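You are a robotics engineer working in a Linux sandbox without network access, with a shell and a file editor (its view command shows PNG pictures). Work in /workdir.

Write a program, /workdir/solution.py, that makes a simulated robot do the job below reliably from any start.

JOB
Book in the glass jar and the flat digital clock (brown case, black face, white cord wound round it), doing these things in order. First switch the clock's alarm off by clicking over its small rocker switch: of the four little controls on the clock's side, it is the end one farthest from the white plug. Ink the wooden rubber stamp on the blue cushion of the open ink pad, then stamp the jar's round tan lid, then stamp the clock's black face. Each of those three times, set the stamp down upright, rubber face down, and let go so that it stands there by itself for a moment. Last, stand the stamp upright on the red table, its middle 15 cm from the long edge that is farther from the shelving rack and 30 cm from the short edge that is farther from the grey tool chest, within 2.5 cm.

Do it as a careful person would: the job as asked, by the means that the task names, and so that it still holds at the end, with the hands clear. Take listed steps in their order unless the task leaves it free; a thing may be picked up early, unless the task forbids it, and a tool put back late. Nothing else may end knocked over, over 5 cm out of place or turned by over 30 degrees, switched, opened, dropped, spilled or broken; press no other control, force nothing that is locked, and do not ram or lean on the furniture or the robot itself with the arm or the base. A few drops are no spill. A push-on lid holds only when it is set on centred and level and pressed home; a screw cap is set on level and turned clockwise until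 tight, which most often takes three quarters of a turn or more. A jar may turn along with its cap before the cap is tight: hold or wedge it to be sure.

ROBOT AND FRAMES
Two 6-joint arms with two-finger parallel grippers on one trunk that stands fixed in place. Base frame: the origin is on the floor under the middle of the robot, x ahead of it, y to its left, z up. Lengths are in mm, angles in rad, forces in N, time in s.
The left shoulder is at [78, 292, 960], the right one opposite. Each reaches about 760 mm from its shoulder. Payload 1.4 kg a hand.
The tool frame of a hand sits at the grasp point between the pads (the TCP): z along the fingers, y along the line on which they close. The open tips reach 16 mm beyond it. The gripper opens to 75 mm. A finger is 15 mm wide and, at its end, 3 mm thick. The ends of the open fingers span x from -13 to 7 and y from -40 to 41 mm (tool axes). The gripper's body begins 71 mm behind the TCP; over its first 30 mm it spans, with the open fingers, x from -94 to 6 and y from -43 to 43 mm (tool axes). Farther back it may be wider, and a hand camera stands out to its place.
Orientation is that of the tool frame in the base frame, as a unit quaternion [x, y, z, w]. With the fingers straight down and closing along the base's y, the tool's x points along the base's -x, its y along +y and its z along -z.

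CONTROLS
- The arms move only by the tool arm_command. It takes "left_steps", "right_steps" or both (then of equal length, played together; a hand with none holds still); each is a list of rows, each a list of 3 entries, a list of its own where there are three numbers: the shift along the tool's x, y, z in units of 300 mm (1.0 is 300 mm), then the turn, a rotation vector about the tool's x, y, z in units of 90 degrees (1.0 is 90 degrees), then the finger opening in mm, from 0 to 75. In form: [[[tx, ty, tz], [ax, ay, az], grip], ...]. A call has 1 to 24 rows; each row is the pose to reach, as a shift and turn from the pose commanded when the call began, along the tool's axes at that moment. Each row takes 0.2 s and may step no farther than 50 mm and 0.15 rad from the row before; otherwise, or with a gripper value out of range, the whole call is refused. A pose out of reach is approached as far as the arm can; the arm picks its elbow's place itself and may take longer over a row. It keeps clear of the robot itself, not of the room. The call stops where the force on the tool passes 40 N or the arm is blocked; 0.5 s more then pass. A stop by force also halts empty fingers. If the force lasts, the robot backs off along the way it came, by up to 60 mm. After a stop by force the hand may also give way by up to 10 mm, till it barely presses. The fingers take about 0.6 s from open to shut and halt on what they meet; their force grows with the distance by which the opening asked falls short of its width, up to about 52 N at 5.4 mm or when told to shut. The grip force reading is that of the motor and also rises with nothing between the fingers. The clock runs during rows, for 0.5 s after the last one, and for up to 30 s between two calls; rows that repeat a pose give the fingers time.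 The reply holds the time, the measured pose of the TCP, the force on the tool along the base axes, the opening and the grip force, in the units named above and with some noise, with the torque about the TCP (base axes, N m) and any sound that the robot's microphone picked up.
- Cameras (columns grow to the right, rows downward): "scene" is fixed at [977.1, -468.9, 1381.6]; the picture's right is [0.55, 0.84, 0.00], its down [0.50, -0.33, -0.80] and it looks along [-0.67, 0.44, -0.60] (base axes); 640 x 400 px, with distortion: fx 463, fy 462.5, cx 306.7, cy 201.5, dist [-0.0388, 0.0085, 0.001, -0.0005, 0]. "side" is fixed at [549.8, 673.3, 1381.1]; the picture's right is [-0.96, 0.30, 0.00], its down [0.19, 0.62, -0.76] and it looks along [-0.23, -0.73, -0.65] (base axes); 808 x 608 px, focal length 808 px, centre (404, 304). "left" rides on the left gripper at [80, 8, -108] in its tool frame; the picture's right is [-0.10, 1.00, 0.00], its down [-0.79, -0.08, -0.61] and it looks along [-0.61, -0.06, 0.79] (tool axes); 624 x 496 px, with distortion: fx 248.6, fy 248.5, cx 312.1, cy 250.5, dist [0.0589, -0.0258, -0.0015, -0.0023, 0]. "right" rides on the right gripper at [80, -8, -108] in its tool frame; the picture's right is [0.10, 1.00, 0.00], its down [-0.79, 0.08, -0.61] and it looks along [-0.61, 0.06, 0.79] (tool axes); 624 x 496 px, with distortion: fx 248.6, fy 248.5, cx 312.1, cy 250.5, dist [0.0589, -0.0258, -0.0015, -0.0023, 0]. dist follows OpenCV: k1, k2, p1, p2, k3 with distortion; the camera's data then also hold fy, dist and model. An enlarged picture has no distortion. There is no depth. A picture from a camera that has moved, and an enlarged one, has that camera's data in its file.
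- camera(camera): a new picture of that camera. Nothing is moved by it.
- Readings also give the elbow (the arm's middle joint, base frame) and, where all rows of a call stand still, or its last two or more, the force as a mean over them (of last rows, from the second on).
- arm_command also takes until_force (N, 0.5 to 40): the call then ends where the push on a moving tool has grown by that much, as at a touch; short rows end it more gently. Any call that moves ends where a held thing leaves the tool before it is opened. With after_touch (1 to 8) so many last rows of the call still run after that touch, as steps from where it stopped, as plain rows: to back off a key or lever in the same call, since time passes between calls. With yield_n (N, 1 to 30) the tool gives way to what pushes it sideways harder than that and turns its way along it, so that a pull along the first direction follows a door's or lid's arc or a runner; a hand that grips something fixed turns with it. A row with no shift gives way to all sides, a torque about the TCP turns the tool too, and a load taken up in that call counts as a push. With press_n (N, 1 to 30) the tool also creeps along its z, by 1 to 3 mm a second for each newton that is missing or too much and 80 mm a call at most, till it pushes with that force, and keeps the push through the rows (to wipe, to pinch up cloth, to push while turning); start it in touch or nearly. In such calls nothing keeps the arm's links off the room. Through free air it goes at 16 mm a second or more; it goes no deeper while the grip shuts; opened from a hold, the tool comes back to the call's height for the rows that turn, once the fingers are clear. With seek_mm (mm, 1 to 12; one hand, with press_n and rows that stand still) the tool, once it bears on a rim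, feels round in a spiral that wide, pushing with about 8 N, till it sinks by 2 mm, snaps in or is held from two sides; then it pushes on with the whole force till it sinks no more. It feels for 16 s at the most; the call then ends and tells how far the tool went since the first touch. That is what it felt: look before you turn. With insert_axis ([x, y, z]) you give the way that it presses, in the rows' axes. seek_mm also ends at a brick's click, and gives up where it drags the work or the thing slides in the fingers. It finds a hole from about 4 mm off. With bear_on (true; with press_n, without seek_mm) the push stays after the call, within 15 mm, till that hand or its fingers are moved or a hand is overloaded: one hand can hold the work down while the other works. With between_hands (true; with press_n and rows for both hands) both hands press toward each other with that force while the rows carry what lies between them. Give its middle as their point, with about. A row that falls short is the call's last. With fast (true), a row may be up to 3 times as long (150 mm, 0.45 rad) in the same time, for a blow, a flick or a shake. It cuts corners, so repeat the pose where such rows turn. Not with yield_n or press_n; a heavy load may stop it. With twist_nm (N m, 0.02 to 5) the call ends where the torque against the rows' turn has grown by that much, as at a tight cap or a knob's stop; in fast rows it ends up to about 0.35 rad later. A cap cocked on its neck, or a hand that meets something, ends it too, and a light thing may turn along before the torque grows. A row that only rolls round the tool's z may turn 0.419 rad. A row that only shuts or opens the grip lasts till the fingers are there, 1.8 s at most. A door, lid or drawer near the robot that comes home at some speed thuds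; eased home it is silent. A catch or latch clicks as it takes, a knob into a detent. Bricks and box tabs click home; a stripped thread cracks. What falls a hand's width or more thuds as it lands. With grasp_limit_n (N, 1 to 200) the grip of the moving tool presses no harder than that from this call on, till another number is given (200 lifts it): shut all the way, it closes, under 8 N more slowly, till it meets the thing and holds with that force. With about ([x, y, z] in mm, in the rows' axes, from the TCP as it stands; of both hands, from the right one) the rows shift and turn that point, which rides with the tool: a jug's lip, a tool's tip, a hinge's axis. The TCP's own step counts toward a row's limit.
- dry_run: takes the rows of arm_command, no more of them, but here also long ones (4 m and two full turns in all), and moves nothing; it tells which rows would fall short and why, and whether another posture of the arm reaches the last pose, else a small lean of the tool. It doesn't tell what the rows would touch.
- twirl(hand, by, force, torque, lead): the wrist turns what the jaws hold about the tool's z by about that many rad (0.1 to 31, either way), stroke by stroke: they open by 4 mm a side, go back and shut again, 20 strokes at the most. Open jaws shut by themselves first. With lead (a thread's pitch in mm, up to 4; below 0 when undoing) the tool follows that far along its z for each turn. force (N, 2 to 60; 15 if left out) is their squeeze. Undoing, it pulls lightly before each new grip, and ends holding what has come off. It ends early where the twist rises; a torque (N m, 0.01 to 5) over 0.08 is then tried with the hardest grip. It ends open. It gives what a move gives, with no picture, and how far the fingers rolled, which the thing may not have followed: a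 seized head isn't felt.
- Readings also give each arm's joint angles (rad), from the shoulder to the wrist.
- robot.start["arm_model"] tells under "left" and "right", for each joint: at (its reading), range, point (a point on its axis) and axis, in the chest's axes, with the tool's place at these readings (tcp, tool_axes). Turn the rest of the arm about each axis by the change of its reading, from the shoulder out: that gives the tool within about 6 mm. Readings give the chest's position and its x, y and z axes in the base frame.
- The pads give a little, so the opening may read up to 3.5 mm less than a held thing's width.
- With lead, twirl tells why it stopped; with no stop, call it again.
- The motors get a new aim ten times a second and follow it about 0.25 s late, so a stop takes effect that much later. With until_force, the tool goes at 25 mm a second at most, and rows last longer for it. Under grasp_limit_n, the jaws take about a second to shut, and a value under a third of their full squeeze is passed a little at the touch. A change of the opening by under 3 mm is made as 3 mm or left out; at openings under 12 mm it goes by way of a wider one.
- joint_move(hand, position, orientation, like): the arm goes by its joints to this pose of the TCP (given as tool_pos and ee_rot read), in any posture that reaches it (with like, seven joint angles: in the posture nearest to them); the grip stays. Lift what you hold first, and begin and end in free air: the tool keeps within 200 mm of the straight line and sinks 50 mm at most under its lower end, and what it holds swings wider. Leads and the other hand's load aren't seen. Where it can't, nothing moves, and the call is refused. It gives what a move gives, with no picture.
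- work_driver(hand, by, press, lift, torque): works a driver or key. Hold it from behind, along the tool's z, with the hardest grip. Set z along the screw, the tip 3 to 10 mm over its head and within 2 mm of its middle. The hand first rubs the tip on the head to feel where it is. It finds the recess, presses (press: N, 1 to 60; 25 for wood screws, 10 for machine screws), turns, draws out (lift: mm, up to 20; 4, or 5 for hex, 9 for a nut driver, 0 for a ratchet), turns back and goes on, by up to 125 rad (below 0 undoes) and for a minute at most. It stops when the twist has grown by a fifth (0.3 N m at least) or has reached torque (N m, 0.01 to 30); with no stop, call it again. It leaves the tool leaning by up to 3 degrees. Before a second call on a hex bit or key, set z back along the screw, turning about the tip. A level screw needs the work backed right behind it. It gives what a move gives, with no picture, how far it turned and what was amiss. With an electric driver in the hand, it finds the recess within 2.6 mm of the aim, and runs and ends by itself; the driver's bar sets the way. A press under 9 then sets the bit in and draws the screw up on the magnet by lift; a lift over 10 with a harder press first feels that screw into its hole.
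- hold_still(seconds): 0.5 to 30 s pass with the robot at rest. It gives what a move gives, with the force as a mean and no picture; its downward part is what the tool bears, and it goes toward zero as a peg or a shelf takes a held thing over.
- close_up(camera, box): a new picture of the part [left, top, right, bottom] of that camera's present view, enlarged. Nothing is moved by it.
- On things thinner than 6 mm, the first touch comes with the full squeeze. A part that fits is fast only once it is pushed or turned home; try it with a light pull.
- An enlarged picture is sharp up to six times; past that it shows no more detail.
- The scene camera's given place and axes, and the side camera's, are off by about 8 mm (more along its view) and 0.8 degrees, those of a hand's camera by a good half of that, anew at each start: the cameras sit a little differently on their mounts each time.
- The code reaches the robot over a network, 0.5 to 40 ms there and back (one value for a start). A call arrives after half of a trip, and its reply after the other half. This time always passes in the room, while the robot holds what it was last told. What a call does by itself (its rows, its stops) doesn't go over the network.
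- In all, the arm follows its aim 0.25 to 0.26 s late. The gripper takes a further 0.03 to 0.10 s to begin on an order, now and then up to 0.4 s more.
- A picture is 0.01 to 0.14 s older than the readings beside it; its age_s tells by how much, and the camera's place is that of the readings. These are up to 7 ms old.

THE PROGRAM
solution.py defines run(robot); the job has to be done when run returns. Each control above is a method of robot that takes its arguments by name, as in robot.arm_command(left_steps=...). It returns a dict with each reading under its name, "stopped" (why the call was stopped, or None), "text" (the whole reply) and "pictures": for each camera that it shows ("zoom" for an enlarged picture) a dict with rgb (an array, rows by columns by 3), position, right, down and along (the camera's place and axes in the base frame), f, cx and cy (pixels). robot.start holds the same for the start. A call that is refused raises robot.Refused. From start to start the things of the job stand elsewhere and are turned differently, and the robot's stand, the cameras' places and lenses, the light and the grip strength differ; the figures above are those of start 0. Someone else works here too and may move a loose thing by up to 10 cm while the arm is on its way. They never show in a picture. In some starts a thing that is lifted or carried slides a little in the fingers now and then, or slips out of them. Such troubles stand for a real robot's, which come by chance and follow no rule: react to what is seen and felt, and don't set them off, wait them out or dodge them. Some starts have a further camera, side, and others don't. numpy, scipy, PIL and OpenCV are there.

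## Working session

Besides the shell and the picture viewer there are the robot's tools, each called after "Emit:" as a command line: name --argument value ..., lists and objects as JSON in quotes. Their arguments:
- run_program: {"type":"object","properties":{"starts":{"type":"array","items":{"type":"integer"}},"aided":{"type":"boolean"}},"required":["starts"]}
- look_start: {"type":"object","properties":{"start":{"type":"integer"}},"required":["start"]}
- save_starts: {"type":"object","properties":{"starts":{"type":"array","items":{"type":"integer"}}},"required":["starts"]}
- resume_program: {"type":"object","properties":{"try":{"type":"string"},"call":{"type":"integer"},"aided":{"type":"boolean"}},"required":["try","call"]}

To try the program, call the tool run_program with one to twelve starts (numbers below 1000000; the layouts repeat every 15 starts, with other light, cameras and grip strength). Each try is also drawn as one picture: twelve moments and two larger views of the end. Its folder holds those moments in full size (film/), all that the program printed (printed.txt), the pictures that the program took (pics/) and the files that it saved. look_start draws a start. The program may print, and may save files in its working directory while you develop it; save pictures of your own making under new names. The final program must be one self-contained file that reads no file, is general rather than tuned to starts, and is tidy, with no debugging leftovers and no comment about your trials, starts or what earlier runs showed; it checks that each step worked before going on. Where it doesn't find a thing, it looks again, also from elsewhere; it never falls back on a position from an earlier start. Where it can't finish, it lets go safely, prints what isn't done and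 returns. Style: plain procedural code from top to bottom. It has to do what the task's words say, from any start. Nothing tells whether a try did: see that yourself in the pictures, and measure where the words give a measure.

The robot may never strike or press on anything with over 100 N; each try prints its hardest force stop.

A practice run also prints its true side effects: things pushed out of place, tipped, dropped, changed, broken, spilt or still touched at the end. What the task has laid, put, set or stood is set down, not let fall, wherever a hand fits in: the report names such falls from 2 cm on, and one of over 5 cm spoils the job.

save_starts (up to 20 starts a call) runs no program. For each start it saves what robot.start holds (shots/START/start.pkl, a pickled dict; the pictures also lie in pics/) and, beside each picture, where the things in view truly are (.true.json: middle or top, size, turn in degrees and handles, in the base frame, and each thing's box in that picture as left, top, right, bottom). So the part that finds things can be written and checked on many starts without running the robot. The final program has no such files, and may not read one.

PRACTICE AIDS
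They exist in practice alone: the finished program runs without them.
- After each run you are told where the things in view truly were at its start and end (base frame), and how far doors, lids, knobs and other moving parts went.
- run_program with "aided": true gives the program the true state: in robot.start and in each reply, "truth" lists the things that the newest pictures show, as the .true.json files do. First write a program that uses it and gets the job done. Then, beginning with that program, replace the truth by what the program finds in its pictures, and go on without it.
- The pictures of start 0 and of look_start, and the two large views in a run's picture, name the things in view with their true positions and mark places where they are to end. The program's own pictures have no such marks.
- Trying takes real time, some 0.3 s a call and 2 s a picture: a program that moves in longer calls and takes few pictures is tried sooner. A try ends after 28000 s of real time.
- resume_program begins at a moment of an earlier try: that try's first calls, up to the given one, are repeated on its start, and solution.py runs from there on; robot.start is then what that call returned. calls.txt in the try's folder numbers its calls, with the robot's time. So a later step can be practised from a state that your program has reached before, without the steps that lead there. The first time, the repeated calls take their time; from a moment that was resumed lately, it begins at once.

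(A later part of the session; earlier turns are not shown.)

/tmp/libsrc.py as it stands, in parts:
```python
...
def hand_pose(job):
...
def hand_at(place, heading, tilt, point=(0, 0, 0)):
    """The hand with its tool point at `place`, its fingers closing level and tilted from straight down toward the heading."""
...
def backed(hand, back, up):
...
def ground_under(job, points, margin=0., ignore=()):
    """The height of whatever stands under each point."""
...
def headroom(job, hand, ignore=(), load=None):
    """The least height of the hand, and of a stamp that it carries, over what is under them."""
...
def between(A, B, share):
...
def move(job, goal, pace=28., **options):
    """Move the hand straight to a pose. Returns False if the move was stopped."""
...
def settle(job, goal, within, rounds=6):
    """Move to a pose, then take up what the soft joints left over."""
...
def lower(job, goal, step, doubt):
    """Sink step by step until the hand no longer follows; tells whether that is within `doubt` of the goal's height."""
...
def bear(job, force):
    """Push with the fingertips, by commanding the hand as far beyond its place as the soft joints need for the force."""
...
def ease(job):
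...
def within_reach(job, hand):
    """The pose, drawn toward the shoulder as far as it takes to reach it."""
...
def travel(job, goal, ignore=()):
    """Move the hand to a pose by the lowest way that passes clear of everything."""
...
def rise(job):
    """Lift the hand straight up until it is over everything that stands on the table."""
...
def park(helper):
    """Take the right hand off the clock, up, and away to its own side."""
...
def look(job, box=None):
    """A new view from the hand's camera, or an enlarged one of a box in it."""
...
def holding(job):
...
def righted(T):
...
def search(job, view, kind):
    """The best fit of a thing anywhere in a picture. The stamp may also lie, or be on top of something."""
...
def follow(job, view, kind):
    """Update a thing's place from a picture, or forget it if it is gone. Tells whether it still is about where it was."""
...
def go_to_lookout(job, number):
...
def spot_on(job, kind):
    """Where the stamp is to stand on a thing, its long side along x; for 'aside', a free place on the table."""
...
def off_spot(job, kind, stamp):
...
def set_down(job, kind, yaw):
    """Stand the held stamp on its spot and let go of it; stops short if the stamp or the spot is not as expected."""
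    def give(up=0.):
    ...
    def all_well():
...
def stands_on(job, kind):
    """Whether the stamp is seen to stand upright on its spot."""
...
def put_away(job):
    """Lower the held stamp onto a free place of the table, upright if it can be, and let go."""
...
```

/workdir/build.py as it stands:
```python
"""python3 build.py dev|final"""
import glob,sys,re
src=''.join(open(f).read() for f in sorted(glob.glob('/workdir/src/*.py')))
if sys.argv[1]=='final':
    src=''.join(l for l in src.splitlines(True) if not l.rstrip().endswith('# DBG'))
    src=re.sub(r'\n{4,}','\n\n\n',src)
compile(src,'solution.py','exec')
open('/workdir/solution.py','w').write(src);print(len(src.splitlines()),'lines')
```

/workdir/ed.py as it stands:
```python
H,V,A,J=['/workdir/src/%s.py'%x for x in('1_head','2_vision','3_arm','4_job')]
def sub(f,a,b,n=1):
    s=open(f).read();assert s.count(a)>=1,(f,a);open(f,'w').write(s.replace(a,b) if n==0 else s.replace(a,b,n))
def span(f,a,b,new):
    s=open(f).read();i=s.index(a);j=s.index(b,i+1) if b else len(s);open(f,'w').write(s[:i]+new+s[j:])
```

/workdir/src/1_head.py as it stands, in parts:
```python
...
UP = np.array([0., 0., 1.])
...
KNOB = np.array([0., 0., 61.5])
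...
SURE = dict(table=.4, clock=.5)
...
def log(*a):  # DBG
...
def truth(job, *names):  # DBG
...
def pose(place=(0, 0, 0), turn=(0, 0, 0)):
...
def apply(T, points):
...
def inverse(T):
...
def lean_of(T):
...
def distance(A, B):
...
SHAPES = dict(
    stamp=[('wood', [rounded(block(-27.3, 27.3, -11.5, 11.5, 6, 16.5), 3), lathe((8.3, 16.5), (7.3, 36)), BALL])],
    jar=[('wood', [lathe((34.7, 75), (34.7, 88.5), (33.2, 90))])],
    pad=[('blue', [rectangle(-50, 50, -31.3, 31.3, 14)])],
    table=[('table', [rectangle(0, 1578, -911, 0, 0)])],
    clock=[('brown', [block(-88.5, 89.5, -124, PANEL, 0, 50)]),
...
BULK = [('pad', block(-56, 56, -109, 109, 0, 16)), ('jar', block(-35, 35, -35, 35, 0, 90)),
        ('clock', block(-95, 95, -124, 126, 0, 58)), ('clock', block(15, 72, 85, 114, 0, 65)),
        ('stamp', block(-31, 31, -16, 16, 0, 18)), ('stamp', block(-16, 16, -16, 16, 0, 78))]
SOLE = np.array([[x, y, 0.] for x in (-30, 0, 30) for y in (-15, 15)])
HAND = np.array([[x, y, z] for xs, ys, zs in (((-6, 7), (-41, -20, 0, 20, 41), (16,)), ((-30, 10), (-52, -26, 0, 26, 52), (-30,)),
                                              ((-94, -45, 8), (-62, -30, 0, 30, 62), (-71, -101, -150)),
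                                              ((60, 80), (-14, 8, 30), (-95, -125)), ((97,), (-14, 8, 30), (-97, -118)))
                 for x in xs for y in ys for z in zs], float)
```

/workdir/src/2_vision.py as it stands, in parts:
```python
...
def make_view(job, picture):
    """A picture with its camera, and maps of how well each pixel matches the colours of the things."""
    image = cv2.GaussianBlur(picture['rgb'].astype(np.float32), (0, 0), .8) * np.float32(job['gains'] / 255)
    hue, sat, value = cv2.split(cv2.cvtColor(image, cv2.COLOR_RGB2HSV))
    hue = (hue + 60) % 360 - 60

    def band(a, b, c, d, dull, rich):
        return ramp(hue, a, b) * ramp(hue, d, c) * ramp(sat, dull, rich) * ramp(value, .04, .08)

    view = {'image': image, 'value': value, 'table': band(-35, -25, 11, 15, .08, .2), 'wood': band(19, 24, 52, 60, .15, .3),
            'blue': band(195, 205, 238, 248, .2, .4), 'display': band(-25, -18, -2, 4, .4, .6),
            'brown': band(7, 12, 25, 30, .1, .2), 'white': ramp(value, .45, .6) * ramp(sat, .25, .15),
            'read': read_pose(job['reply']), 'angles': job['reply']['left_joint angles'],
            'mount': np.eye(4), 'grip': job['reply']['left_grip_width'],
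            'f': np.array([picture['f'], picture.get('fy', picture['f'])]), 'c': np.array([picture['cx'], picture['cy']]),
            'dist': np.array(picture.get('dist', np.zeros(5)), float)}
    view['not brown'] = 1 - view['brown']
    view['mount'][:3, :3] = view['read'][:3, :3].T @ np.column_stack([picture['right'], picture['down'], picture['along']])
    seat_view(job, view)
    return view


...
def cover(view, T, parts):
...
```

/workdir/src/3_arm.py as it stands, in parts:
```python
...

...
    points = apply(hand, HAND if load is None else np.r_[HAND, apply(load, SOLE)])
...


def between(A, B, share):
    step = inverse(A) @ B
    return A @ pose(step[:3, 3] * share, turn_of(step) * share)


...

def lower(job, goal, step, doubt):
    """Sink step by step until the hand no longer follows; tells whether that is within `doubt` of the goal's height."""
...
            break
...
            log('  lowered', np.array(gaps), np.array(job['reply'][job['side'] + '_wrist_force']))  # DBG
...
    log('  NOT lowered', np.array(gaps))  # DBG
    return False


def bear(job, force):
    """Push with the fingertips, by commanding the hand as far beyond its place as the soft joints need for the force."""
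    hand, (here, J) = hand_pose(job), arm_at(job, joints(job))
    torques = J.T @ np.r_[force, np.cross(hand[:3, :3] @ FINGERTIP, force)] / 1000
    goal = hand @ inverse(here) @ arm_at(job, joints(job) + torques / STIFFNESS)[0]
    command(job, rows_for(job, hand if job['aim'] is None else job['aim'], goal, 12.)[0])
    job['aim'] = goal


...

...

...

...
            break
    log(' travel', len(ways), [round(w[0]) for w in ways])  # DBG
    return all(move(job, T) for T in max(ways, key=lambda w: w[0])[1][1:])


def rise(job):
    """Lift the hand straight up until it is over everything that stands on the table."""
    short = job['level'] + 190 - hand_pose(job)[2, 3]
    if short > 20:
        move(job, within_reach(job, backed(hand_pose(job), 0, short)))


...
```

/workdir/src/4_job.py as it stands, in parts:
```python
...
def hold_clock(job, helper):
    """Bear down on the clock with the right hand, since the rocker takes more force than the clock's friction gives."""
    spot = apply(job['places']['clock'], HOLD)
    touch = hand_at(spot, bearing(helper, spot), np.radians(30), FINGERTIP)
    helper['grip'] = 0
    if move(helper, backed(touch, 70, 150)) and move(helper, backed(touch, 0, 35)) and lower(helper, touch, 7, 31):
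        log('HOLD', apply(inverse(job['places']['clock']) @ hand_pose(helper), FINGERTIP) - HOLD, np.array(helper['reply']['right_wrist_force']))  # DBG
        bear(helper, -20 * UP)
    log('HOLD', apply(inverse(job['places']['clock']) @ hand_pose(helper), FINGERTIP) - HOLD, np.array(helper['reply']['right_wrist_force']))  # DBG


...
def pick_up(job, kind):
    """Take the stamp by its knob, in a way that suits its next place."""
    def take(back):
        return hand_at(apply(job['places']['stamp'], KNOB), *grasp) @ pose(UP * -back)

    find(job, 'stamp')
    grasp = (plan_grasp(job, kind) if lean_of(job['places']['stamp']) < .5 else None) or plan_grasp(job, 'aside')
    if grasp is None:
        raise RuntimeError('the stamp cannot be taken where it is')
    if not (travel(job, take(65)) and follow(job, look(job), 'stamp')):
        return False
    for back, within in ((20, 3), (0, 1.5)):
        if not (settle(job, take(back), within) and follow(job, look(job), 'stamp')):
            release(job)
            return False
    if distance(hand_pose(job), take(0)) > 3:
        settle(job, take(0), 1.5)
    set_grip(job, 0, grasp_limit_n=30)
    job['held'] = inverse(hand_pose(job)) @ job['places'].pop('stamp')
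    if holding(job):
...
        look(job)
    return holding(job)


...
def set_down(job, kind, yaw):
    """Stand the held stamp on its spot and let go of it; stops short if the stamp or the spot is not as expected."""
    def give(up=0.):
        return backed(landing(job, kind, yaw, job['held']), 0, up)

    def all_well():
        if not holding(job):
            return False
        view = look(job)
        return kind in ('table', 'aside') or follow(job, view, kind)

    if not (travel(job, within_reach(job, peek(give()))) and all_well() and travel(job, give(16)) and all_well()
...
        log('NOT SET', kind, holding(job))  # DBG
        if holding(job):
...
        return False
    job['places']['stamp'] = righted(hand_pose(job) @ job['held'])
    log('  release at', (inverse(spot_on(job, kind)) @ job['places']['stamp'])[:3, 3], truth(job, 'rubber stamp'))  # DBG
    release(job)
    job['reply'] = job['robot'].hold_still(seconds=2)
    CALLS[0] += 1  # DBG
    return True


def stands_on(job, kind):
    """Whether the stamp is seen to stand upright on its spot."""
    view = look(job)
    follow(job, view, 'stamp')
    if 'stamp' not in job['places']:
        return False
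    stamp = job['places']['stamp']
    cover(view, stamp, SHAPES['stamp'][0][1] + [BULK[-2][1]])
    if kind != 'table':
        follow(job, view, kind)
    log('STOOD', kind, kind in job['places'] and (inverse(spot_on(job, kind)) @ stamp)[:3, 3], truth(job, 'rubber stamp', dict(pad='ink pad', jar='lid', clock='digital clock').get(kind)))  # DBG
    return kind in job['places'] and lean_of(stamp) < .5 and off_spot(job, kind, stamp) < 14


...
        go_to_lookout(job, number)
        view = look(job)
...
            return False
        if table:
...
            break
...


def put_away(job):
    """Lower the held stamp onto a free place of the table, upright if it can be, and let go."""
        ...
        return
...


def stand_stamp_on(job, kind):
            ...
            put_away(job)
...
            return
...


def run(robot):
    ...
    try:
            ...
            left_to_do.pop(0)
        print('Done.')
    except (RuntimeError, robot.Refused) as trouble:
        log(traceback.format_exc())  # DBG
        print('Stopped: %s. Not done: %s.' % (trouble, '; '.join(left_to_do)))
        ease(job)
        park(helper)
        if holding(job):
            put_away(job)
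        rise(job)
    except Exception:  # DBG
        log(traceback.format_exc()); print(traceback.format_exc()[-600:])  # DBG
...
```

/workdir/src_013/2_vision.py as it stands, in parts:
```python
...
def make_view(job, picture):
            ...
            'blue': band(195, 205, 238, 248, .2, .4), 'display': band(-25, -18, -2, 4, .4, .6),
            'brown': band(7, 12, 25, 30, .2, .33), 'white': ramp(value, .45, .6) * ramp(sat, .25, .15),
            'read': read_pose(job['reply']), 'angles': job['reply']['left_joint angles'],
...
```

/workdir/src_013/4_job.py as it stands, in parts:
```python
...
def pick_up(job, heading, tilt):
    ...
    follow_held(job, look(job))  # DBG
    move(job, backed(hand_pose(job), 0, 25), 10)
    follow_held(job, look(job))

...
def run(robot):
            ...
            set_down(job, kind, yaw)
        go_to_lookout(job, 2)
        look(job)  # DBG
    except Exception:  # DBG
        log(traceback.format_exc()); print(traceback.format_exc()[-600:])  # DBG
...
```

View /workdir/v/a.png

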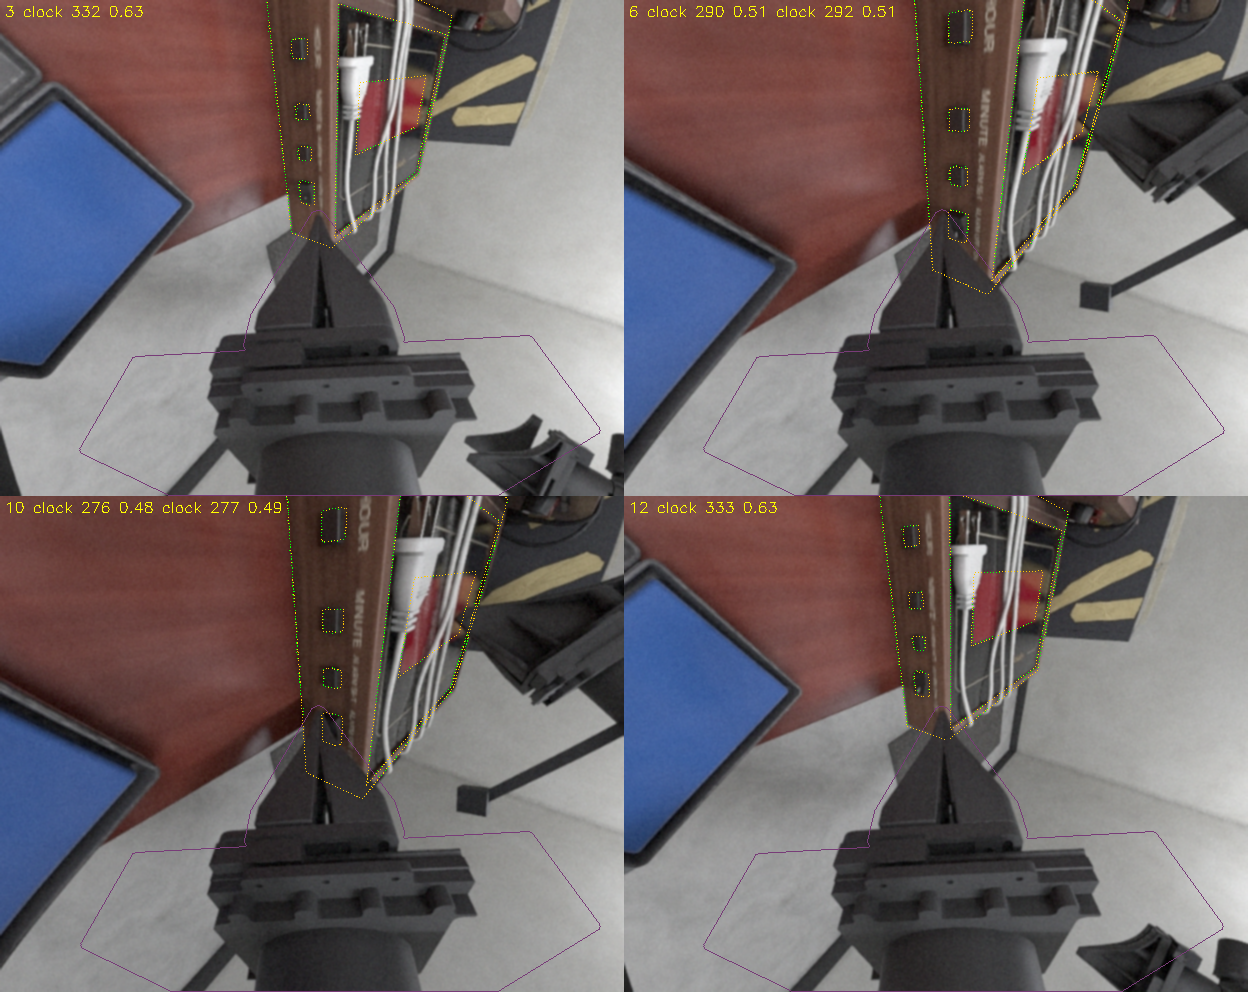

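```bash
cd /workdir && cat > e1.py <<'E'
from ed import *
sub(V,"band(7, 12, 25, 30, .2, .33)","band(7, 12, 25, 30, .1, .2)")
sub(H,"SPOTS = dict(pad=(0, 0, 14), jar=(0, 0, 90), clock=(-12, 66, 47), table=(300, -150, 0))","SPOTS = dict(pad=(0, 0, 13), jar=(0, 0, 90), clock=(-16, 70, 47), table=(300, -150, 0))")
span(A,"def lower(job","def bear(job",'''def lower(job, goal, step, doubt):
    """Sink step by step until the hand no longer follows; tells whether that is within `doubt` of the goal's height."""
    gaps = [hand_pose(job)[2, 3] - goal[2, 3]]
    while len(gaps) < 25 and gaps[-1] > -doubt:
        if not move(job, backed(between(hand_pose(job), backed(goal, 0, gaps[-1]), .6), 0, -step), step / 1.2):
            break
        gaps.append(hand_pose(job)[2, 3] - goal[2, 3])
        patience = int(np.clip(1 + 2 * gaps[-1] / step, doubt / 8, 6))    # sticking joints also halt the hand for a while
        if len(gaps) > patience and gaps[-1 - patience] - gaps[-1] < .6 * step:
            log('  lowered', np.array(gaps), np.array(job['reply'][job['side'] + '_wrist_force']))  # DBG
            return gaps[-1] < doubt
    log('  NOT lowered', np.array(gaps))  # DBG
    return False


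''')
span(A,"def headroom(job","def between(",'''def headroom(job, hand, ignore=(), load=None, unseen=0.):
    """The least height of the hand, and of a stamp that it carries, over what is under them or may be there unseen."""
    points = apply(hand, HAND if load is None else np.r_[HAND, apply(load, SOLE)])
    return (points[:, 2] - np.maximum(ground_under(job, points, 10., ignore), job['level'] + unseen)).min()


''')
span(A,"def travel(job","def rise(job",'''def travel(job, goal):
    """Move the hand to a pose by the lowest way that passes clear of everything, even if a thing has been moved."""
    ends, ways = [hand_pose(job), goal], []
    at_ends = min(15., *[headroom(job, T, (), job['held']) - 1 for T in ends])

    def spare(hand):
        midway = min(np.linalg.norm((hand - T)[:2, 3]) for T in ends) > 60
        wanted = 15. if min(distance(hand, T) for T in ends) > 30 else at_ends
        return headroom(job, hand, (), job['held'], 85. * midway) - wanted

    for extra in (None, 0, 25, 50, 80, 120, 170):
        way = list(ends)
        if extra is not None:
            top = max(T[2, 3] for T in ends) + extra
            way[1:1] = [within_reach(job, backed(T, 0, top - T[2, 3])) for T in ends if top > T[2, 3] + 5]
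        ways.append((min(spare(between(A, B, k)) for A, B in zip(way, way[1:]) for k in np.linspace(0, 1, 25)), way))
        if ways[-1][0] >= 0:
            break
    log(' travel', len(ways), [round(w[0]) for w in ways])  # DBG
    return all(move(job, T) for T in max(ways, key=lambda w: w[0])[1][1:])


''')
sub(J,"lower(helper, touch, 7, 32)","lower(helper, touch, 7, 31)")
sub(J,"        move(job, backed(hand_pose(job), 0, 25), 10)\n        look(job)","        settle(job, backed(hand_pose(job), 0, 25), 7, rounds=2)\n        look(job)")
sub(J,"""            and settle(job, give(9), 2.5) and lower(job, give(), 2.5, 8) and all_well()
            and off_spot(job, kind, hand_pose(job) @ job['held']) < 9):""","""            and lower(job, give(), 2.5, 8) and all_well() and off_spot(job, kind, hand_pose(job) @ job['held']) < 9):""")
sub(J,"            move(job, within_reach(job, backed(hand_pose(job), 0, 25)), 10)\n","            settle(job, backed(hand_pose(job), 0, 25), 7, rounds=2)\n")
span(J,"def stands_on(job","def put_away(job",'''def stands_on(job, kind):
    """Whether the stamp is seen to stand upright on its spot."""
    view = look(job)
    follow(job, view, 'stamp')
    if 'stamp' not in job['places']:
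        return False
    stamp = job['places']['stamp']
    cover(view, stamp, SHAPES['stamp'][0][1] + [BULK[-2][1]])
    if kind != 'table':
        follow(job, view, kind)
    log('STOOD', kind, kind in job['places'] and (inverse(spot_on(job, kind)) @ stamp)[:3, 3], truth(job, 'rubber stamp', dict(pad='ink pad', jar='lid', clock='digital clock').get(kind)))  # DBG
    return kind in job['places'] and lean_of(stamp) < .5 and off_spot(job, kind, stamp) < 14


def measures_right(job):
    """Measure the stamp against the table's corner in one picture; if it is off, correct the table's place by that."""
    put = job['places']['stamp']
    for number in (2, 3):
        go_to_lookout(job, number)
        view = look(job)
        table = search(job, view, 'table')
        if not follow(job, view, 'stamp'):
            return False
        if table:
            job['places']['table'] = pose((put - job['places']['stamp'])[:3, 3]) @ righted(table['pose'])
            log('MEASURED', number, (inverse(spot_on(job, 'table')) @ put)[:3, 3], truth(job, 'rubber stamp', 'red table'))  # DBG
            break
    return off_spot(job, 'table', put) < 16


''')
sub(J,"elif set_down(job, kind, yaw) and stands_on(job, kind):","elif set_down(job, kind, yaw) and stands_on(job, kind) and (kind != 'table' or measures_right(job)):")
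sub(J,"""        go_to_lookout(job, 2)
        look(job)  # DBG
        print('Done.')""","""        print('Done.')""")
sub(J,"""'; '.join(left_to_do)))
""","""'; '.join(left_to_do)))
        ease(job)
        park(helper)
        if holding(job):
            put_away(job)
        rise(job)
""")
E
python3 e1.py && python3 build.py dev && python3 show.py 014_start0 $(grep "  look" runs/014_start0/log.txt | tail -1 | awk '{print $2}') 1 2 c=3 raw=1
```

```text
1076 lines
```

View /workdir/v/a.png

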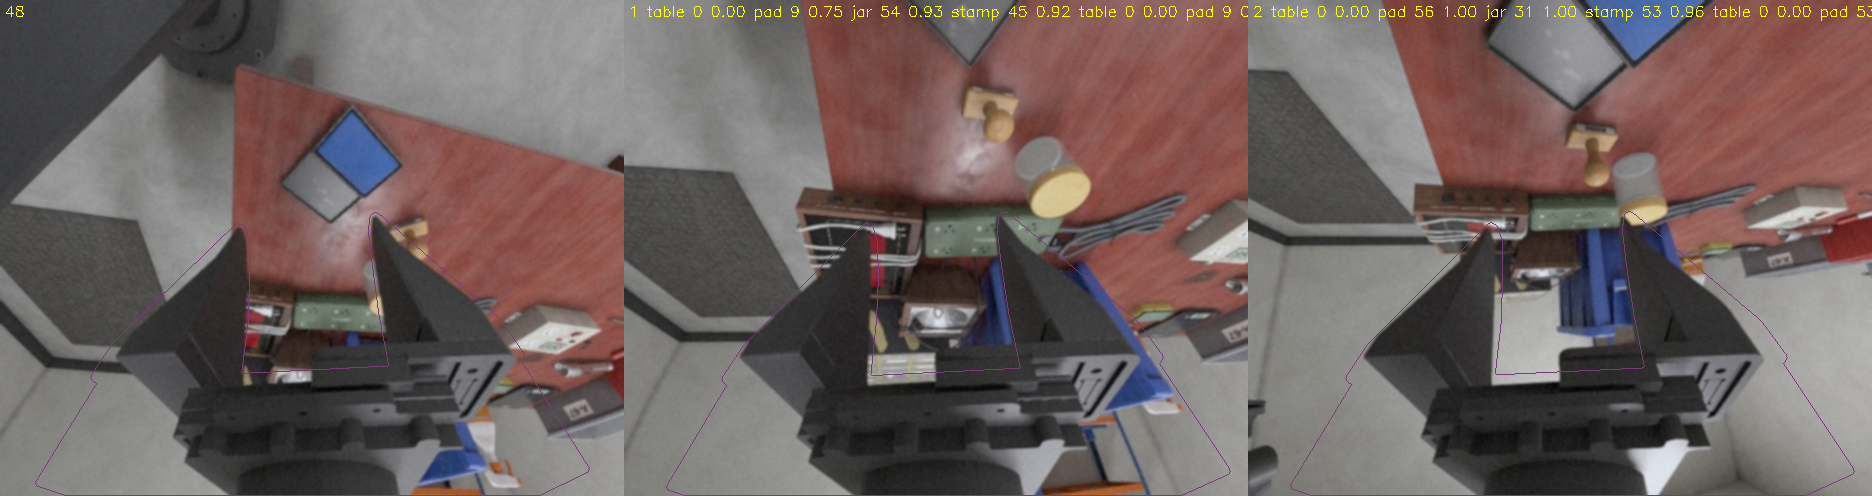

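```bash
cd /workdir && cat > e2.py <<'E'
from ed import *
span(J,"def measures_right(job","def put_away(job",'''def measures_right(job):
    """Measure the stamp against the table's edges in one picture, and correct the table's place by what that shows."""
    put = job['places']['stamp']
    for share, height in ((.45, 240), (.3, 280)):
        place = between(job['places']['table'], spot_on(job, 'table'), share)[:3, 3] + UP * height
        travel(job, hand_at(place, np.arctan2(*(put[:3, 3] - place)[1::-1]), .1))
        view = look(job)
        if not follow(job, view, 'stamp'):
            return False
        table = search(job, view, 'table')
        if table:
            job['places']['table'] = pose((put - job['places']['stamp'])[:3, 3]) @ righted(table['pose'])
            log('MEASURED', share, (inverse(spot_on(job, 'table')) @ put)[:3, 3], truth(job, 'rubber stamp', 'red table'))  # DBG
            break
    return off_spot(job, 'table', put) < 16


''')
E
python3 e2.py && python3 build.py dev && cat > sm.py <<'E'
"""python3 sm.py RUN [v]: one-line-per-event summary of dev logs"""
import sys,glob,re,numpy as np
for d in sorted(glob.glob('runs/%s*'%sys.argv[1]),key=lambda d:int(d.split('start')[1])):
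    out=[];t=''
    for l in open(d+'/log.txt'):
        l=l.rstrip();m=re.search(r' t ([\d.]+) #',l)
        if m:t=m.group(1)
        w=l.split()
        if not w: continue
        if w[0]=='ROCKER': out.append('R%s/%s'%(w[2],w[3]))
        elif w[0]=='tip': tip=w[1]
        elif 'click' in l and '!!' in l: out.append('click@'+(tip if 'tip' in dir() else '?'))
        elif '!!' in l: out.append('!!%s(t%s)'%(l[6:70 if 'reach' not in l else 32],t))
        elif w[0]=='STOOD': out.append('%s%s'%(w[1],re.sub(r'\s+',' ',l[l.index(w[1])+len(w[1]):].split("[(")[0]).strip()))
        elif w[0]=='MEASURED':
            a=re.search(r"'rubber st', \[(\S+), (\S+),",l);b=re.search(r"'red table', \[(\S+), (\S+),",l);e=''
            if a and b:
                v=np.array([float(a[1])-float(b[1])+592,float(a[2])-float(b[2])+131]);e='true %.0f %.0f'%((v[0]+v[1])*.707,(v[1]-v[0])*.707)
            out.append('M'+re.sub(r'\s+',' ',l[9:].split("[(")[0])+e)
        elif w[0] in('NOT','MOVED','LOST','FOUND','DROPPED','ASIDE','Traceback') or 'Error' in w[0]: out.append('<%s t%s>'%(' '.join(l.split("[(")[0].split()[:2 if w[0]=='FOUND' else 14]),t))
    print(d[9:],'t',t,' '.join(out)[:int(sys.argv[2]) if len(sys.argv)>2 else 900])
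E
python3 offl.py 2>&1 | tail -4 | cut -c1-200
```

```text
1077 lines
11   PLAN pad [-10.  40.   0.  17.] 0.3   PLAN jar [ 0. 40. 36.  2.] 0.3   PLAN clock [ 0. 40.  0. -4.] 0.3   PLAN table [ 0. 40. 36. -5.] 0.3 t 1.4
12   PLAN pad [10. 40.  0. -5.] 0.3   PLAN jar [-10.  40.  12.  10.] 0.3   PLAN clock [-10.  40.   0.   7.] 0.3   PLAN table [ 0. 40. 36. -1.] 0.3 t 1.1
13   PLAN pad [10. 40.  0. -7.] 0.3   PLAN jar [-10.  40.  12.  11.] 0.3   PLAN clock [-10.  40.   0.   7.] 0.3   PLAN table [ 0. 40. 36. -1.] 0.3 t 1.1
14   PLAN pad [ 30.  40.   0. -34.] 0.3   PLAN jar [-30.  40.   0.  28.] 0.3   PLAN clock [-20.  40.   0.   9.] 0.3   PLAN table [ 0. 40. 36. -1.] 0.3 t 1.5
```

Emit:
run_program --starts '[1,2,3,4,6,8]' --aided true

```text
start 1: the program ran to its end; ended at 176 s after 157 calls; force stops 0; side effects: stamp tipped; picture: runs/015_start1/film.png
truly, at the start (base frame, mm): alarm switch middle [469.0, -100.0, 786.0], turned to 12.0 degrees (shut -12.0, open 12.0); rubber stamp middle [495.0, 142.0, 799.0], turned -135.0 degrees; ink pad top [457.0, 20.0, 774.0], turned 70.0 degrees; lid middle [608.0, 170.0, 837.0], turned -135.0 degrees; digital clock middle [586.0, -161.0, 785.0], turned -135.0 degrees; red table top [1115.0, 386.0, 760.0], turned -135.0 degrees; alarm set button middle [493.0, -78.0, 786.0], slid to -0.0 (shut 0.0, open 2.0); minute button middle [513.0, -58.0, 786.0], slid to -0.0 (shut 0.0, open 2.0); clock plug middle [544.0, -62.0, 814.0], turned -42.0 degrees; ink pad middle [423.0, 33.0, 768.0], turned 70.0 degrees; hour button middle [537.0, -34.0, 786.0], slid to -0.0 (shut 0.0, open 2.0); clock cord middle [562.0, -140.0, 792.0]; frosted glass jar middle [608.0, 170.0, 797.0], turned -135.0 degrees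; number 6 strip outlet middle [616.0, 7.0, 789.0], slid to -0.0 (shut 0.0, open 0.0); flash rate dial middle [684.0, -149.0, 838.0], turned to 0.0 degrees (shut 0.0, open 270.0); number 3 strip outlet middle [663.0, -28.0, 789.0], slid to -0.0 (shut 0.0, open 0.0)
truly, at the end (base frame, mm): alarm switch middle [470.0, -100.0, 786.0], turned to -12.0 degrees (shut -12.0, open 12.0); rubber stamp middle [533.0, 221.0, 776.0], turned -122.0 degrees; ink pad top [457.0, 20.0, 774.0], turned 70.0 degrees; lid middle [608.0, 170.0, 837.0], turned -135.0 degrees; digital clock middle [586.0, -161.0, 785.0], turned -135.0 degrees; red table top [1115.0, 386.0, 760.0], turned -135.0 degrees; ink pad middle [423.0, 33.0, 768.0], turned 70.0 degrees; clock plug middle [544.0, -62.0, 814.0], turned -42.0 degrees; hour button middle [537.0, -35.0, 786.0], slid to -0.0 (shut 0.0, open 2.0); minute button middle [513.0, -59.0, 786.0], slid to -0.0 (shut 0.0, open 2.0); alarm set button middle [493.0, -79.0, 786.0], slid to -0.0 (shut 0.0, open 2.0); frosted glass jar middle [608.0, 170.0, 797.0], turned -135.0 degrees; number 6 strip outlet middle [616.0, 7.0, 789.0], slid to -0.0 (shut 0.0, open 0.0); number 5 strip outlet middle [659.0, 64.0, 789.0], slid to -0.0 (shut 0.0, open 0.0); clock cord middle [562.0, -141.0, 792.0]; number 3 strip outlet middle [663.0, -28.0, 789.0], slid to -0.0 (shut 0.0, open 0.0)
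truly, parts that move: alarm switch turns from -12 (shut) to 12 (open) degrees: 12 at the start, -12 to 12 on the way, -12 at the end; alarm set button slides from 0 (shut) to 2 (open) mm: -0 at the start, -0 to -0 on the way, -0 at the end; minute button slides from 0 (shut) to 2 (open) mm: -0 at the start, -0 to -0 on the way, -0 at the end; hour button slides from 0 (shut) to 2 (open) mm: -0 at the start, -0 to -0 on the way, -0 at the end; number 6 strip outlet slides from 0 (shut) to 0 (open) mm: -0 at the start, -0 to -0 on the way, -0 at the end; flash rate dial turns from 0 (shut) to 270 (open) degrees: 0 at the start, 0 to 0 on the way, 0 at the end; number 3 strip outlet slides from 0 (shut) to 0 (open) mm: -0 at the start, -0 to -0 on the way, -0 at the end; number 5 strip outlet slides from 0 (shut) to 0 (open) mm: -0 at the start, -0 to -0 on the way, -0 at the end
Stopped: the stamp cannot be taken where it is. Not done: stand the stamp on the table.

start 2: the program ran to its end; ended at 223 s after 209 calls; force stops 0; side effects: none; picture: runs/015_start2/film.png
truly, at the start (base frame, mm): alarm switch middle [469.0, -100.0, 786.0], turned to 12.0 degrees (shut -12.0, open 12.0); rubber stamp middle [495.0, 141.0, 799.0], turned -135.0 degrees; ink pad top [340.0, 162.0, 774.0], turned -40.0 degrees; lid middle [608.0, 170.0, 837.0], turned -135.0 degrees; digital clock middle [586.0, -161.0, 785.0], turned -135.0 degrees; red table top [1115.0, 386.0, 760.0], turned -135.0 degrees; ink pad middle [363.0, 189.0, 768.0], turned -40.0 degrees; clock plug middle [544.0, -62.0, 814.0], turned -42.0 degrees; frosted glass jar middle [608.0, 170.0, 797.0], turned -135.0 degrees; number 6 strip outlet middle [616.0, 7.0, 789.0],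 slid to -0.0 (shut 0.0, open 0.0); number 5 strip outlet middle [659.0, 64.0, 789.0], slid to -0.0 (shut 0.0, open 0.0); clock cord middle [562.0, -141.0, 792.0]
truly, at the end (base frame, mm): alarm switch middle [470.0, -100.0, 786.0], turned to -12.0 degrees (shut -12.0, open 12.0); rubber stamp middle [522.0, 256.0, 799.0], turned 81.0 degrees; ink pad top [340.0, 162.0, 774.0], turned -40.0 degrees; lid middle [608.0, 170.0, 837.0], turned -135.0 degrees; digital clock middle [586.0, -161.0, 785.0], turned -135.0 degrees; red table top [1115.0, 386.0, 760.0], turned -135.0 degrees; ink pad middle [363.0, 189.0, 768.0], turned -40.0 degrees; frosted glass jar middle [608.0, 170.0, 797.0], turned -135.0 degrees; hour button middle [537.0, -35.0, 786.0], slid to -0.0 (shut 0.0, open 2.0); minute button middle [513.0, -59.0, 786.0], slid to -0.0 (shut 0.0, open 2.0); clock plug middle [543.0, -62.0, 814.0], turned -43.0 degrees; alarm set button middle [493.0, -78.0, 786.0], slid to -0.0 (shut 0.0, open 2.0); number 6 strip outlet middle [616.0, 7.0, 789.0], slid to -0.0 (shut 0.0, open 0.0); number 5 strip outlet middle [659.0, 64.0, 789.0], slid to -0.0 (shut 0.0, open 0.0); number 4 strip outlet middle [702.0, 121.0, 789.0], slid to -0.0 (shut 0.0, open 0.0); power strip middle [684.0, 49.0, 779.0], turned -127.0 degrees
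truly, parts that move: alarm switch turns from -12 (shut) to 12 (open) degrees: 12 at the start, -12 to 12 on the way, -12 at the end; number 6 strip outlet slides from 0 (shut) to 0 (open) mm: -0 at the start, -0 to -0 on the way, -0 at the end; number 5 strip outlet slides from 0 (shut) to 0 (open) mm: -0 at the start, -0 to -0 on the way, -0 at the end; number 3 strip outlet slides from 0 (shut) to 0 (open) mm: -0 at the start, -0 to -0 on the way, -0 at the end; number 4 strip outlet slides from 0 (shut) to 0 (open) mm: -0 at the start, -0 to -0 on the way, -0 at the end; number 2 strip outlet slides from 0 (shut) to 0 (open) mm: -0 at the start, -0 to -0 on the way, -0 at the end; hour button slides from 0 (shut) to 2 (open) mm: -0 at the start, -0 to -0 on the way, -0 at the end; minute button slides from 0 (shut) to 2 (open) mm: -0 at the start, -0 to -0 on the way, -0 at the end
Done.

start 3: the program ran to its end; ended at 225 s after 220 calls; force stops 0; side effects: none; picture: runs/015_start3/film.png
truly, at the start (base frame, mm): alarm switch middle [505.0, -136.0, 786.0], turned to 12.0 degrees (shut -12.0, open 12.0); rubber stamp middle [530.0, 106.0, 799.0], turned -135.0 degrees; ink pad top [425.0, 18.0, 774.0], turned -138.0 degrees; lid middle [643.0, 134.0, 837.0], turned -135.0 degrees; digital clock middle [621.0, -196.0, 785.0], turned -135.0 degrees; red table top [1150.0, 350.0, 760.0], turned -135.0 degrees; ink pad middle [449.0, -9.0, 768.0], turned -138.0 degrees; alarm set button middle [528.0, -114.0, 786.0], slid to -0.0 (shut 0.0, open 2.0); frosted glass jar middle [643.0, 134.0, 797.0], turned -135.0 degrees; clock plug middle [579.0, -97.0, 814.0], turned -42.0 degrees
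truly, at the end (base frame, mm): alarm switch middle [505.0, -135.0, 786.0], turned to -12.0 degrees (shut -12.0, open 12.0); rubber stamp middle [525.0, 119.0, 799.0], turned -120.0 degrees; ink pad top [425.0, 18.0, 774.0], turned -138.0 degrees; lid middle [643.0, 134.0, 837.0], turned -135.0 degrees; digital clock middle [621.0, -196.0, 785.0], turned -135.0 degrees; red table top [1150.0, 350.0, 760.0], turned -135.0 degrees; frosted glass jar middle [643.0, 134.0, 797.0], turned -135.0 degrees; ink pad middle [449.0, -9.0, 768.0], turned -138.0 degrees; hour button middle [572.0, -70.0, 786.0], slid to -0.0 (shut 0.0, open 2.0); number 6 strip outlet middle [652.0, -29.0, 789.0], slid to -0.0 (shut 0.0, open 0.0); number 5 strip outlet middle [694.0, 29.0, 789.0], slid to -0.0 (shut 0.0, open 0.0); clock plug middle [579.0, -97.0, 814.0], turned -42.0 degrees; minute button middle [548.0, -94.0, 786.0], slid to -0.0 (shut 0.0, open 2.0); alarm set button middle [528.0, -114.0, 786.0], slid to -0.0 (shut 0.0, open 2.0); number 4 strip outlet middle [737.0, 86.0, 789.0], slid to -0.0 (shut 0.0, open 0.0); power strip middle [719.0, 14.0, 779.0], turned -127.0 degrees
truly, parts that move: alarm switch turns from -12 (shut) to 12 (open) degrees: 12 at the start, -12 to 12 on the way, -12 at the end; alarm set button slides from 0 (shut) to 2 (open) mm: -0 at the start, -0 to -0 on the way, -0 at the end; number 6 strip outlet slides from 0 (shut) to 0 (open) mm: -0 at the start, -0 to -0 on the way, -0 at the end; number 5 strip outlet slides from 0 (shut) to 0 (open) mm: -0 at the start, -0 to -0 on the way, -0 at the end; number 3 strip outlet slides from 0 (shut) to 0 (open) mm: -0 at the start, -0 to -0 on the way, -0 at the end; number 4 strip outlet slides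 from 0 (shut) to 0 (open) mm: -0 at the start, -0 to -0 on the way, -0 at the end; hour button slides from 0 (shut) to 2 (open) mm: -0 at the start, -0 to -0 on the way, -0 at the end; minute button slides from 0 (shut) to 2 (open) mm: -0 at the start, -0 to -0 on the way, -0 at the end
Stopped: the stamp does not come to stand on the jar. Not done: stamp the jar's lid; stamp the clock's face; stand the stamp on the table.

start 4: the program ran to its end; ended at 185 s after 180 calls; force stops 0; side effects: none; picture: runs/015_start4/film.png
truly, at the start (base frame, mm): alarm switch middle [434.0, -65.0, 786.0], turned to 12.0 degrees (shut -12.0, open 12.0); rubber stamp middle [460.0, 177.0, 799.0], turned -135.0 degrees; ink pad top [338.0, 154.0, 774.0], turned 45.0 degrees; lid middle [573.0, 205.0, 837.0], turned -135.0 degrees; digital clock middle [551.0, -126.0, 785.0], turned -135.0 degrees; red table top [1079.0, 421.0, 760.0], turned -135.0 degrees; ink pad middle [312.0, 179.0, 768.0], turned 45.0 degrees; frosted glass jar middle [573.0, 205.0, 797.0], turned -135.0 degrees; hour button middle [502.0, 1.0, 786.0], slid to -0.0 (shut 0.0, open 2.0); minute button middle [477.0, -23.0, 786.0], slid to -0.0 (shut 0.0, open 2.0); clock plug middle [509.0, -26.0, 814.0], turned -42.0 degrees; alarm set button middle [457.0, -43.0, 786.0], slid to -0.0 (shut 0.0, open 2.0); number 6 strip outlet middle [581.0, 42.0, 789.0], slid to -0.0 (shut 0.0, open 0.0); number 5 strip outlet middle [624.0, 99.0, 789.0], slid to -0.0 (shut 0.0, open 0.0); number 4 strip outlet middle [666.0, 157.0, 789.0], slid to -0.0 (shut 0.0, open 0.0); power strip middle [649.0, 85.0, 779.0], turned -127.0 degrees
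truly, at the end (base frame, mm): alarm switch middle [435.0, -65.0, 786.0], turned to -12.0 degrees (shut -12.0, open 12.0); rubber stamp middle [492.0, 286.0, 799.0], turned -99.0 degrees; ink pad top [338.0, 154.0, 774.0], turned 45.0 degrees; lid middle [573.0, 205.0, 837.0], turned -135.0 degrees; digital clock middle [551.0, -126.0, 785.0], turned -135.0 degrees; red table top [1079.0, 421.0, 760.0], turned -135.0 degrees; ink pad middle [312.0, 179.0, 768.0], turned 45.0 degrees; frosted glass jar middle [573.0, 205.0, 797.0], turned -135.0 degrees; hour button middle [502.0, 1.0, 786.0], slid to -0.0 (shut 0.0, open 2.0); minute button middle [477.0, -23.0, 786.0], slid to -0.0 (shut 0.0, open 2.0); clock plug middle [508.0, -27.0, 814.0], turned -42.0 degrees; alarm set button middle [458.0, -43.0, 786.0], slid to -0.0 (shut 0.0, open 2.0); number 6 strip outlet middle [581.0, 42.0, 789.0], slid to -0.0 (shut 0.0, open 0.0); number 5 strip outlet middle [624.0, 99.0, 789.0], slid to -0.0 (shut 0.0, open 0.0); number 4 strip outlet middle [666.0, 157.0, 789.0], slid to -0.0 (shut 0.0, open 0.0); power strip middle [649.0, 85.0, 779.0], turned -127.0 degrees
truly, parts that move: alarm switch turns from -12 (shut) to 12 (open) degrees: 12 at the start, -12 to 12 on the way, -12 at the end; hour button slides from 0 (shut) to 2 (open) mm: -0 at the start, -0 to -0 on the way, -0 at the end; minute button slides from 0 (shut) to 2 (open) mm: -0 at the start, -0 to -0 on the way, -0 at the end; alarm set button slides from 0 (shut) to 2 (open) mm: -0 at the start, -0 to -0 on the way, -0 at the end; number 6 strip outlet slides from 0 (shut) to 0 (open) mm: -0 at the start, -0 to -0 on the way, -0 at the end; number 5 strip outlet slides from 0 (shut) to 0 (open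) mm: -0 at the start, -0 to -0 on the way, -0 at the end; number 4 strip outlet slides from 0 (shut) to 0 (open) mm: -0 at the start, -0 to -0 on the way, -0 at the end; number 3 strip outlet slides from 0 (shut) to 0 (open) mm: -0 at the start, -0 to -0 on the way, -0 at the end
Done.

start 6: the program ran to its end; ended at 282 s after 269 calls; force stops 0; side effects: none; picture: runs/015_start6/film.png
truly, at the start (base frame, mm): alarm switch middle [469.0, -100.0, 786.0], turned to 12.0 degrees (shut -12.0, open 12.0); rubber stamp middle [495.0, 142.0, 799.0], turned -135.0 degrees; ink pad top [344.0, 60.0, 774.0], turned -45.0 degrees; lid middle [608.0, 170.0, 837.0], turned -135.0 degrees; digital clock middle [586.0, -161.0, 785.0], turned -135.0 degrees; red table top [1115.0, 386.0, 760.0], turned -135.0 degrees; ink pad middle [370.0, 85.0, 768.0], turned -45.0 degrees; minute button middle [513.0, -58.0, 786.0], slid to -0.0 (shut 0.0, open 2.0); alarm set button middle [493.0, -78.0, 786.0], slid to -0.0 (shut 0.0, open 2.0); hour button middle [537.0, -34.0, 786.0], slid to -0.0 (shut 0.0, open 2.0); clock plug middle [544.0, -62.0, 814.0], turned -42.0 degrees; frosted glass jar middle [608.0, 170.0, 797.0], turned -135.0 degrees; number 6 strip outlet middle [616.0, 7.0, 789.0], slid to -0.0 (shut 0.0, open 0.0); number 5 strip outlet middle [659.0, 64.0, 789.0], slid to -0.0 (shut 0.0, open 0.0); clock cord middle [562.0, -140.0, 792.0]
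truly, at the end (base frame, mm): alarm switch middle [470.0, -100.0, 786.0], turned to -12.0 degrees (shut -12.0, open 12.0); rubber stamp middle [527.0, 260.0, 799.0], turned 81.0 degrees; ink pad top [344.0, 60.0, 774.0], turned -45.0 degrees; lid middle [608.0, 170.0, 837.0], turned -135.0 degrees; digital clock middle [586.0, -161.0, 785.0], turned -135.0 degrees; red table top [1115.0, 386.0, 760.0], turned -135.0 degrees; ink pad middle [370.0, 85.0, 768.0], turned -45.0 degrees; frosted glass jar middle [608.0, 170.0, 797.0], turned -135.0 degrees; hour button middle [537.0, -35.0, 786.0], slid to -0.0 (shut 0.0, open 2.0); minute button middle [513.0, -59.0, 786.0], slid to -0.0 (shut 0.0, open 2.0); clock plug middle [544.0, -62.0, 814.0], turned -42.0 degrees; alarm set button middle [493.0, -79.0, 786.0], slid to -0.0 (shut 0.0, open 2.0); number 6 strip outlet middle [616.0, 7.0, 789.0], slid to -0.0 (shut 0.0, open 0.0); number 5 strip outlet middle [659.0, 64.0, 789.0], slid to -0.0 (shut 0.0, open 0.0); number 4 strip outlet middle [702.0, 121.0, 789.0], slid to -0.0 (shut 0.0, open 0.0); power strip middle [684.0, 49.0, 779.0], turned -127.0 degrees
truly, parts that move: alarm switch turns from -12 (shut) to 12 (open) degrees: 12 at the start, -12 to 12 on the way, -12 at the end; minute button slides from 0 (shut) to 2 (open) mm: -0 at the start, -0 to -0 on the way, -0 at the end; alarm set button slides from 0 (shut) to 2 (open) mm: -0 at the start, -0 to -0 on the way, -0 at the end; hour button slides from 0 (shut) to 2 (open) mm: -0 at the start, -0 to -0 on the way, -0 at the end; number 6 strip outlet slides from 0 (shut) to 0 (open) mm: -0 at the start, -0 to -0 on the way, -0 at the end; number 5 strip outlet slides from 0 (shut) to 0 (open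) mm: -0 at the start, -0 to -0 on the way, -0 at the end; number 3 strip outlet slides from 0 (shut) to 0 (open) mm: -0 at the start, -0 to -0 on the way, -0 at the end; number 4 strip outlet slides from 0 (shut) to 0 (open) mm: -0 at the start, -0 to -0 on the way, -0 at the end
Done.

start 8: the program ran to its end; ended at 183 s after 179 calls; force stops 0; side effects: none; picture: runs/015_start8/film.png
truly, at the start (base frame, mm): alarm switch middle [399.0, -100.0, 786.0], turned to 12.0 degrees (shut -12.0, open 12.0); rubber stamp middle [424.0, 142.0, 799.0], turned -135.0 degrees; ink pad top [321.0, 56.0, 774.0], turned 58.0 degrees; lid middle [537.0, 170.0, 837.0], turned -135.0 degrees; digital clock middle [515.0, -161.0, 785.0], turned -135.0 degrees; red table top [1044.0, 386.0, 760.0], turned -135.0 degrees; ink pad middle [290.0, 75.0, 768.0], turned 58.0 degrees; frosted glass jar middle [537.0, 170.0, 797.0], turned -135.0 degrees; hour button middle [466.0, -35.0, 786.0], slid to -0.0 (shut 0.0, open 2.0); minute button middle [442.0, -58.0, 786.0], slid to -0.0 (shut 0.0, open 2.0); clock plug middle [473.0, -62.0, 814.0], turned -42.0 degrees; alarm set button middle [422.0, -78.0, 786.0], slid to -0.0 (shut 0.0, open 2.0); number 6 strip outlet middle [546.0, 7.0, 789.0], slid to -0.0 (shut 0.0, open 0.0); number 5 strip outlet middle [588.0, 64.0, 789.0], slid to -0.0 (shut 0.0, open 0.0); upright masking tape strip middle [650.0, -319.0, 862.0], turned -132.0 degrees; number 4 strip outlet middle [631.0, 121.0, 789.0], slid to -0.0 (shut 0.0, open 0.0)
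truly, at the end (base frame, mm): alarm switch middle [399.0, -100.0, 786.0], turned to -12.0 degrees (shut -12.0, open 12.0); rubber stamp middle [461.0, 258.0, 799.0], turned -98.0 degrees; ink pad top [321.0, 56.0, 774.0], turned 58.0 degrees; lid middle [537.0, 170.0, 837.0], turned -135.0 degrees; digital clock middle [516.0, -161.0, 785.0], turned -135.0 degrees; red table top [1044.0, 386.0, 760.0], turned -135.0 degrees; ink pad middle [290.0, 75.0, 768.0], turned 58.0 degrees; frosted glass jar middle [537.0, 170.0, 797.0], turned -135.0 degrees; hour button middle [466.0, -35.0, 786.0], slid to -0.0 (shut 0.0, open 2.0); minute button middle [442.0, -59.0, 786.0], slid to -0.0 (shut 0.0, open 2.0); clock plug middle [473.0, -62.0, 814.0], turned -42.0 degrees; alarm set button middle [422.0, -78.0, 786.0], slid to -0.0 (shut 0.0, open 2.0); number 6 strip outlet middle [546.0, 7.0, 789.0], slid to -0.0 (shut 0.0, open 0.0); number 5 strip outlet middle [588.0, 64.0, 789.0], slid to -0.0 (shut 0.0, open 0.0); number 4 strip outlet middle [631.0, 121.0, 789.0], slid to -0.0 (shut 0.0, open 0.0); power strip middle [613.0, 49.0, 779.0], turned -127.0 degrees
truly, parts that move: alarm switch turns from -12 (shut) to 12 (open) degrees: 12 at the start, -12 to 12 on the way, -12 at the end; hour button slides from 0 (shut) to 2 (open) mm: -0 at the start, -0 to -0 on the way, -0 at the end; minute button slides from 0 (shut) to 2 (open) mm: -0 at the start, -0 to -0 on the way, -0 at the end; alarm set button slides from 0 (shut) to 2 (open) mm: -0 at the start, -0 to -0 on the way, -0 at the end; number 6 strip outlet slides from 0 (shut) to 0 (open) mm: -0 at the start, -0 to -0 on the way, -0 at the end; number 5 strip outlet slides from 0 (shut) to 0 (open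) mm: -0 at the start, -0 to -0 on the way, -0 at the end; number 4 strip outlet slides from 0 (shut) to 0 (open) mm: -0 at the start, -0 to -0 on the way, -0 at the end; number 3 strip outlet slides from 0 (shut) to 0 (open) mm: -0 at the start, -0 to -0 on the way, -0 at the end
Done.
```

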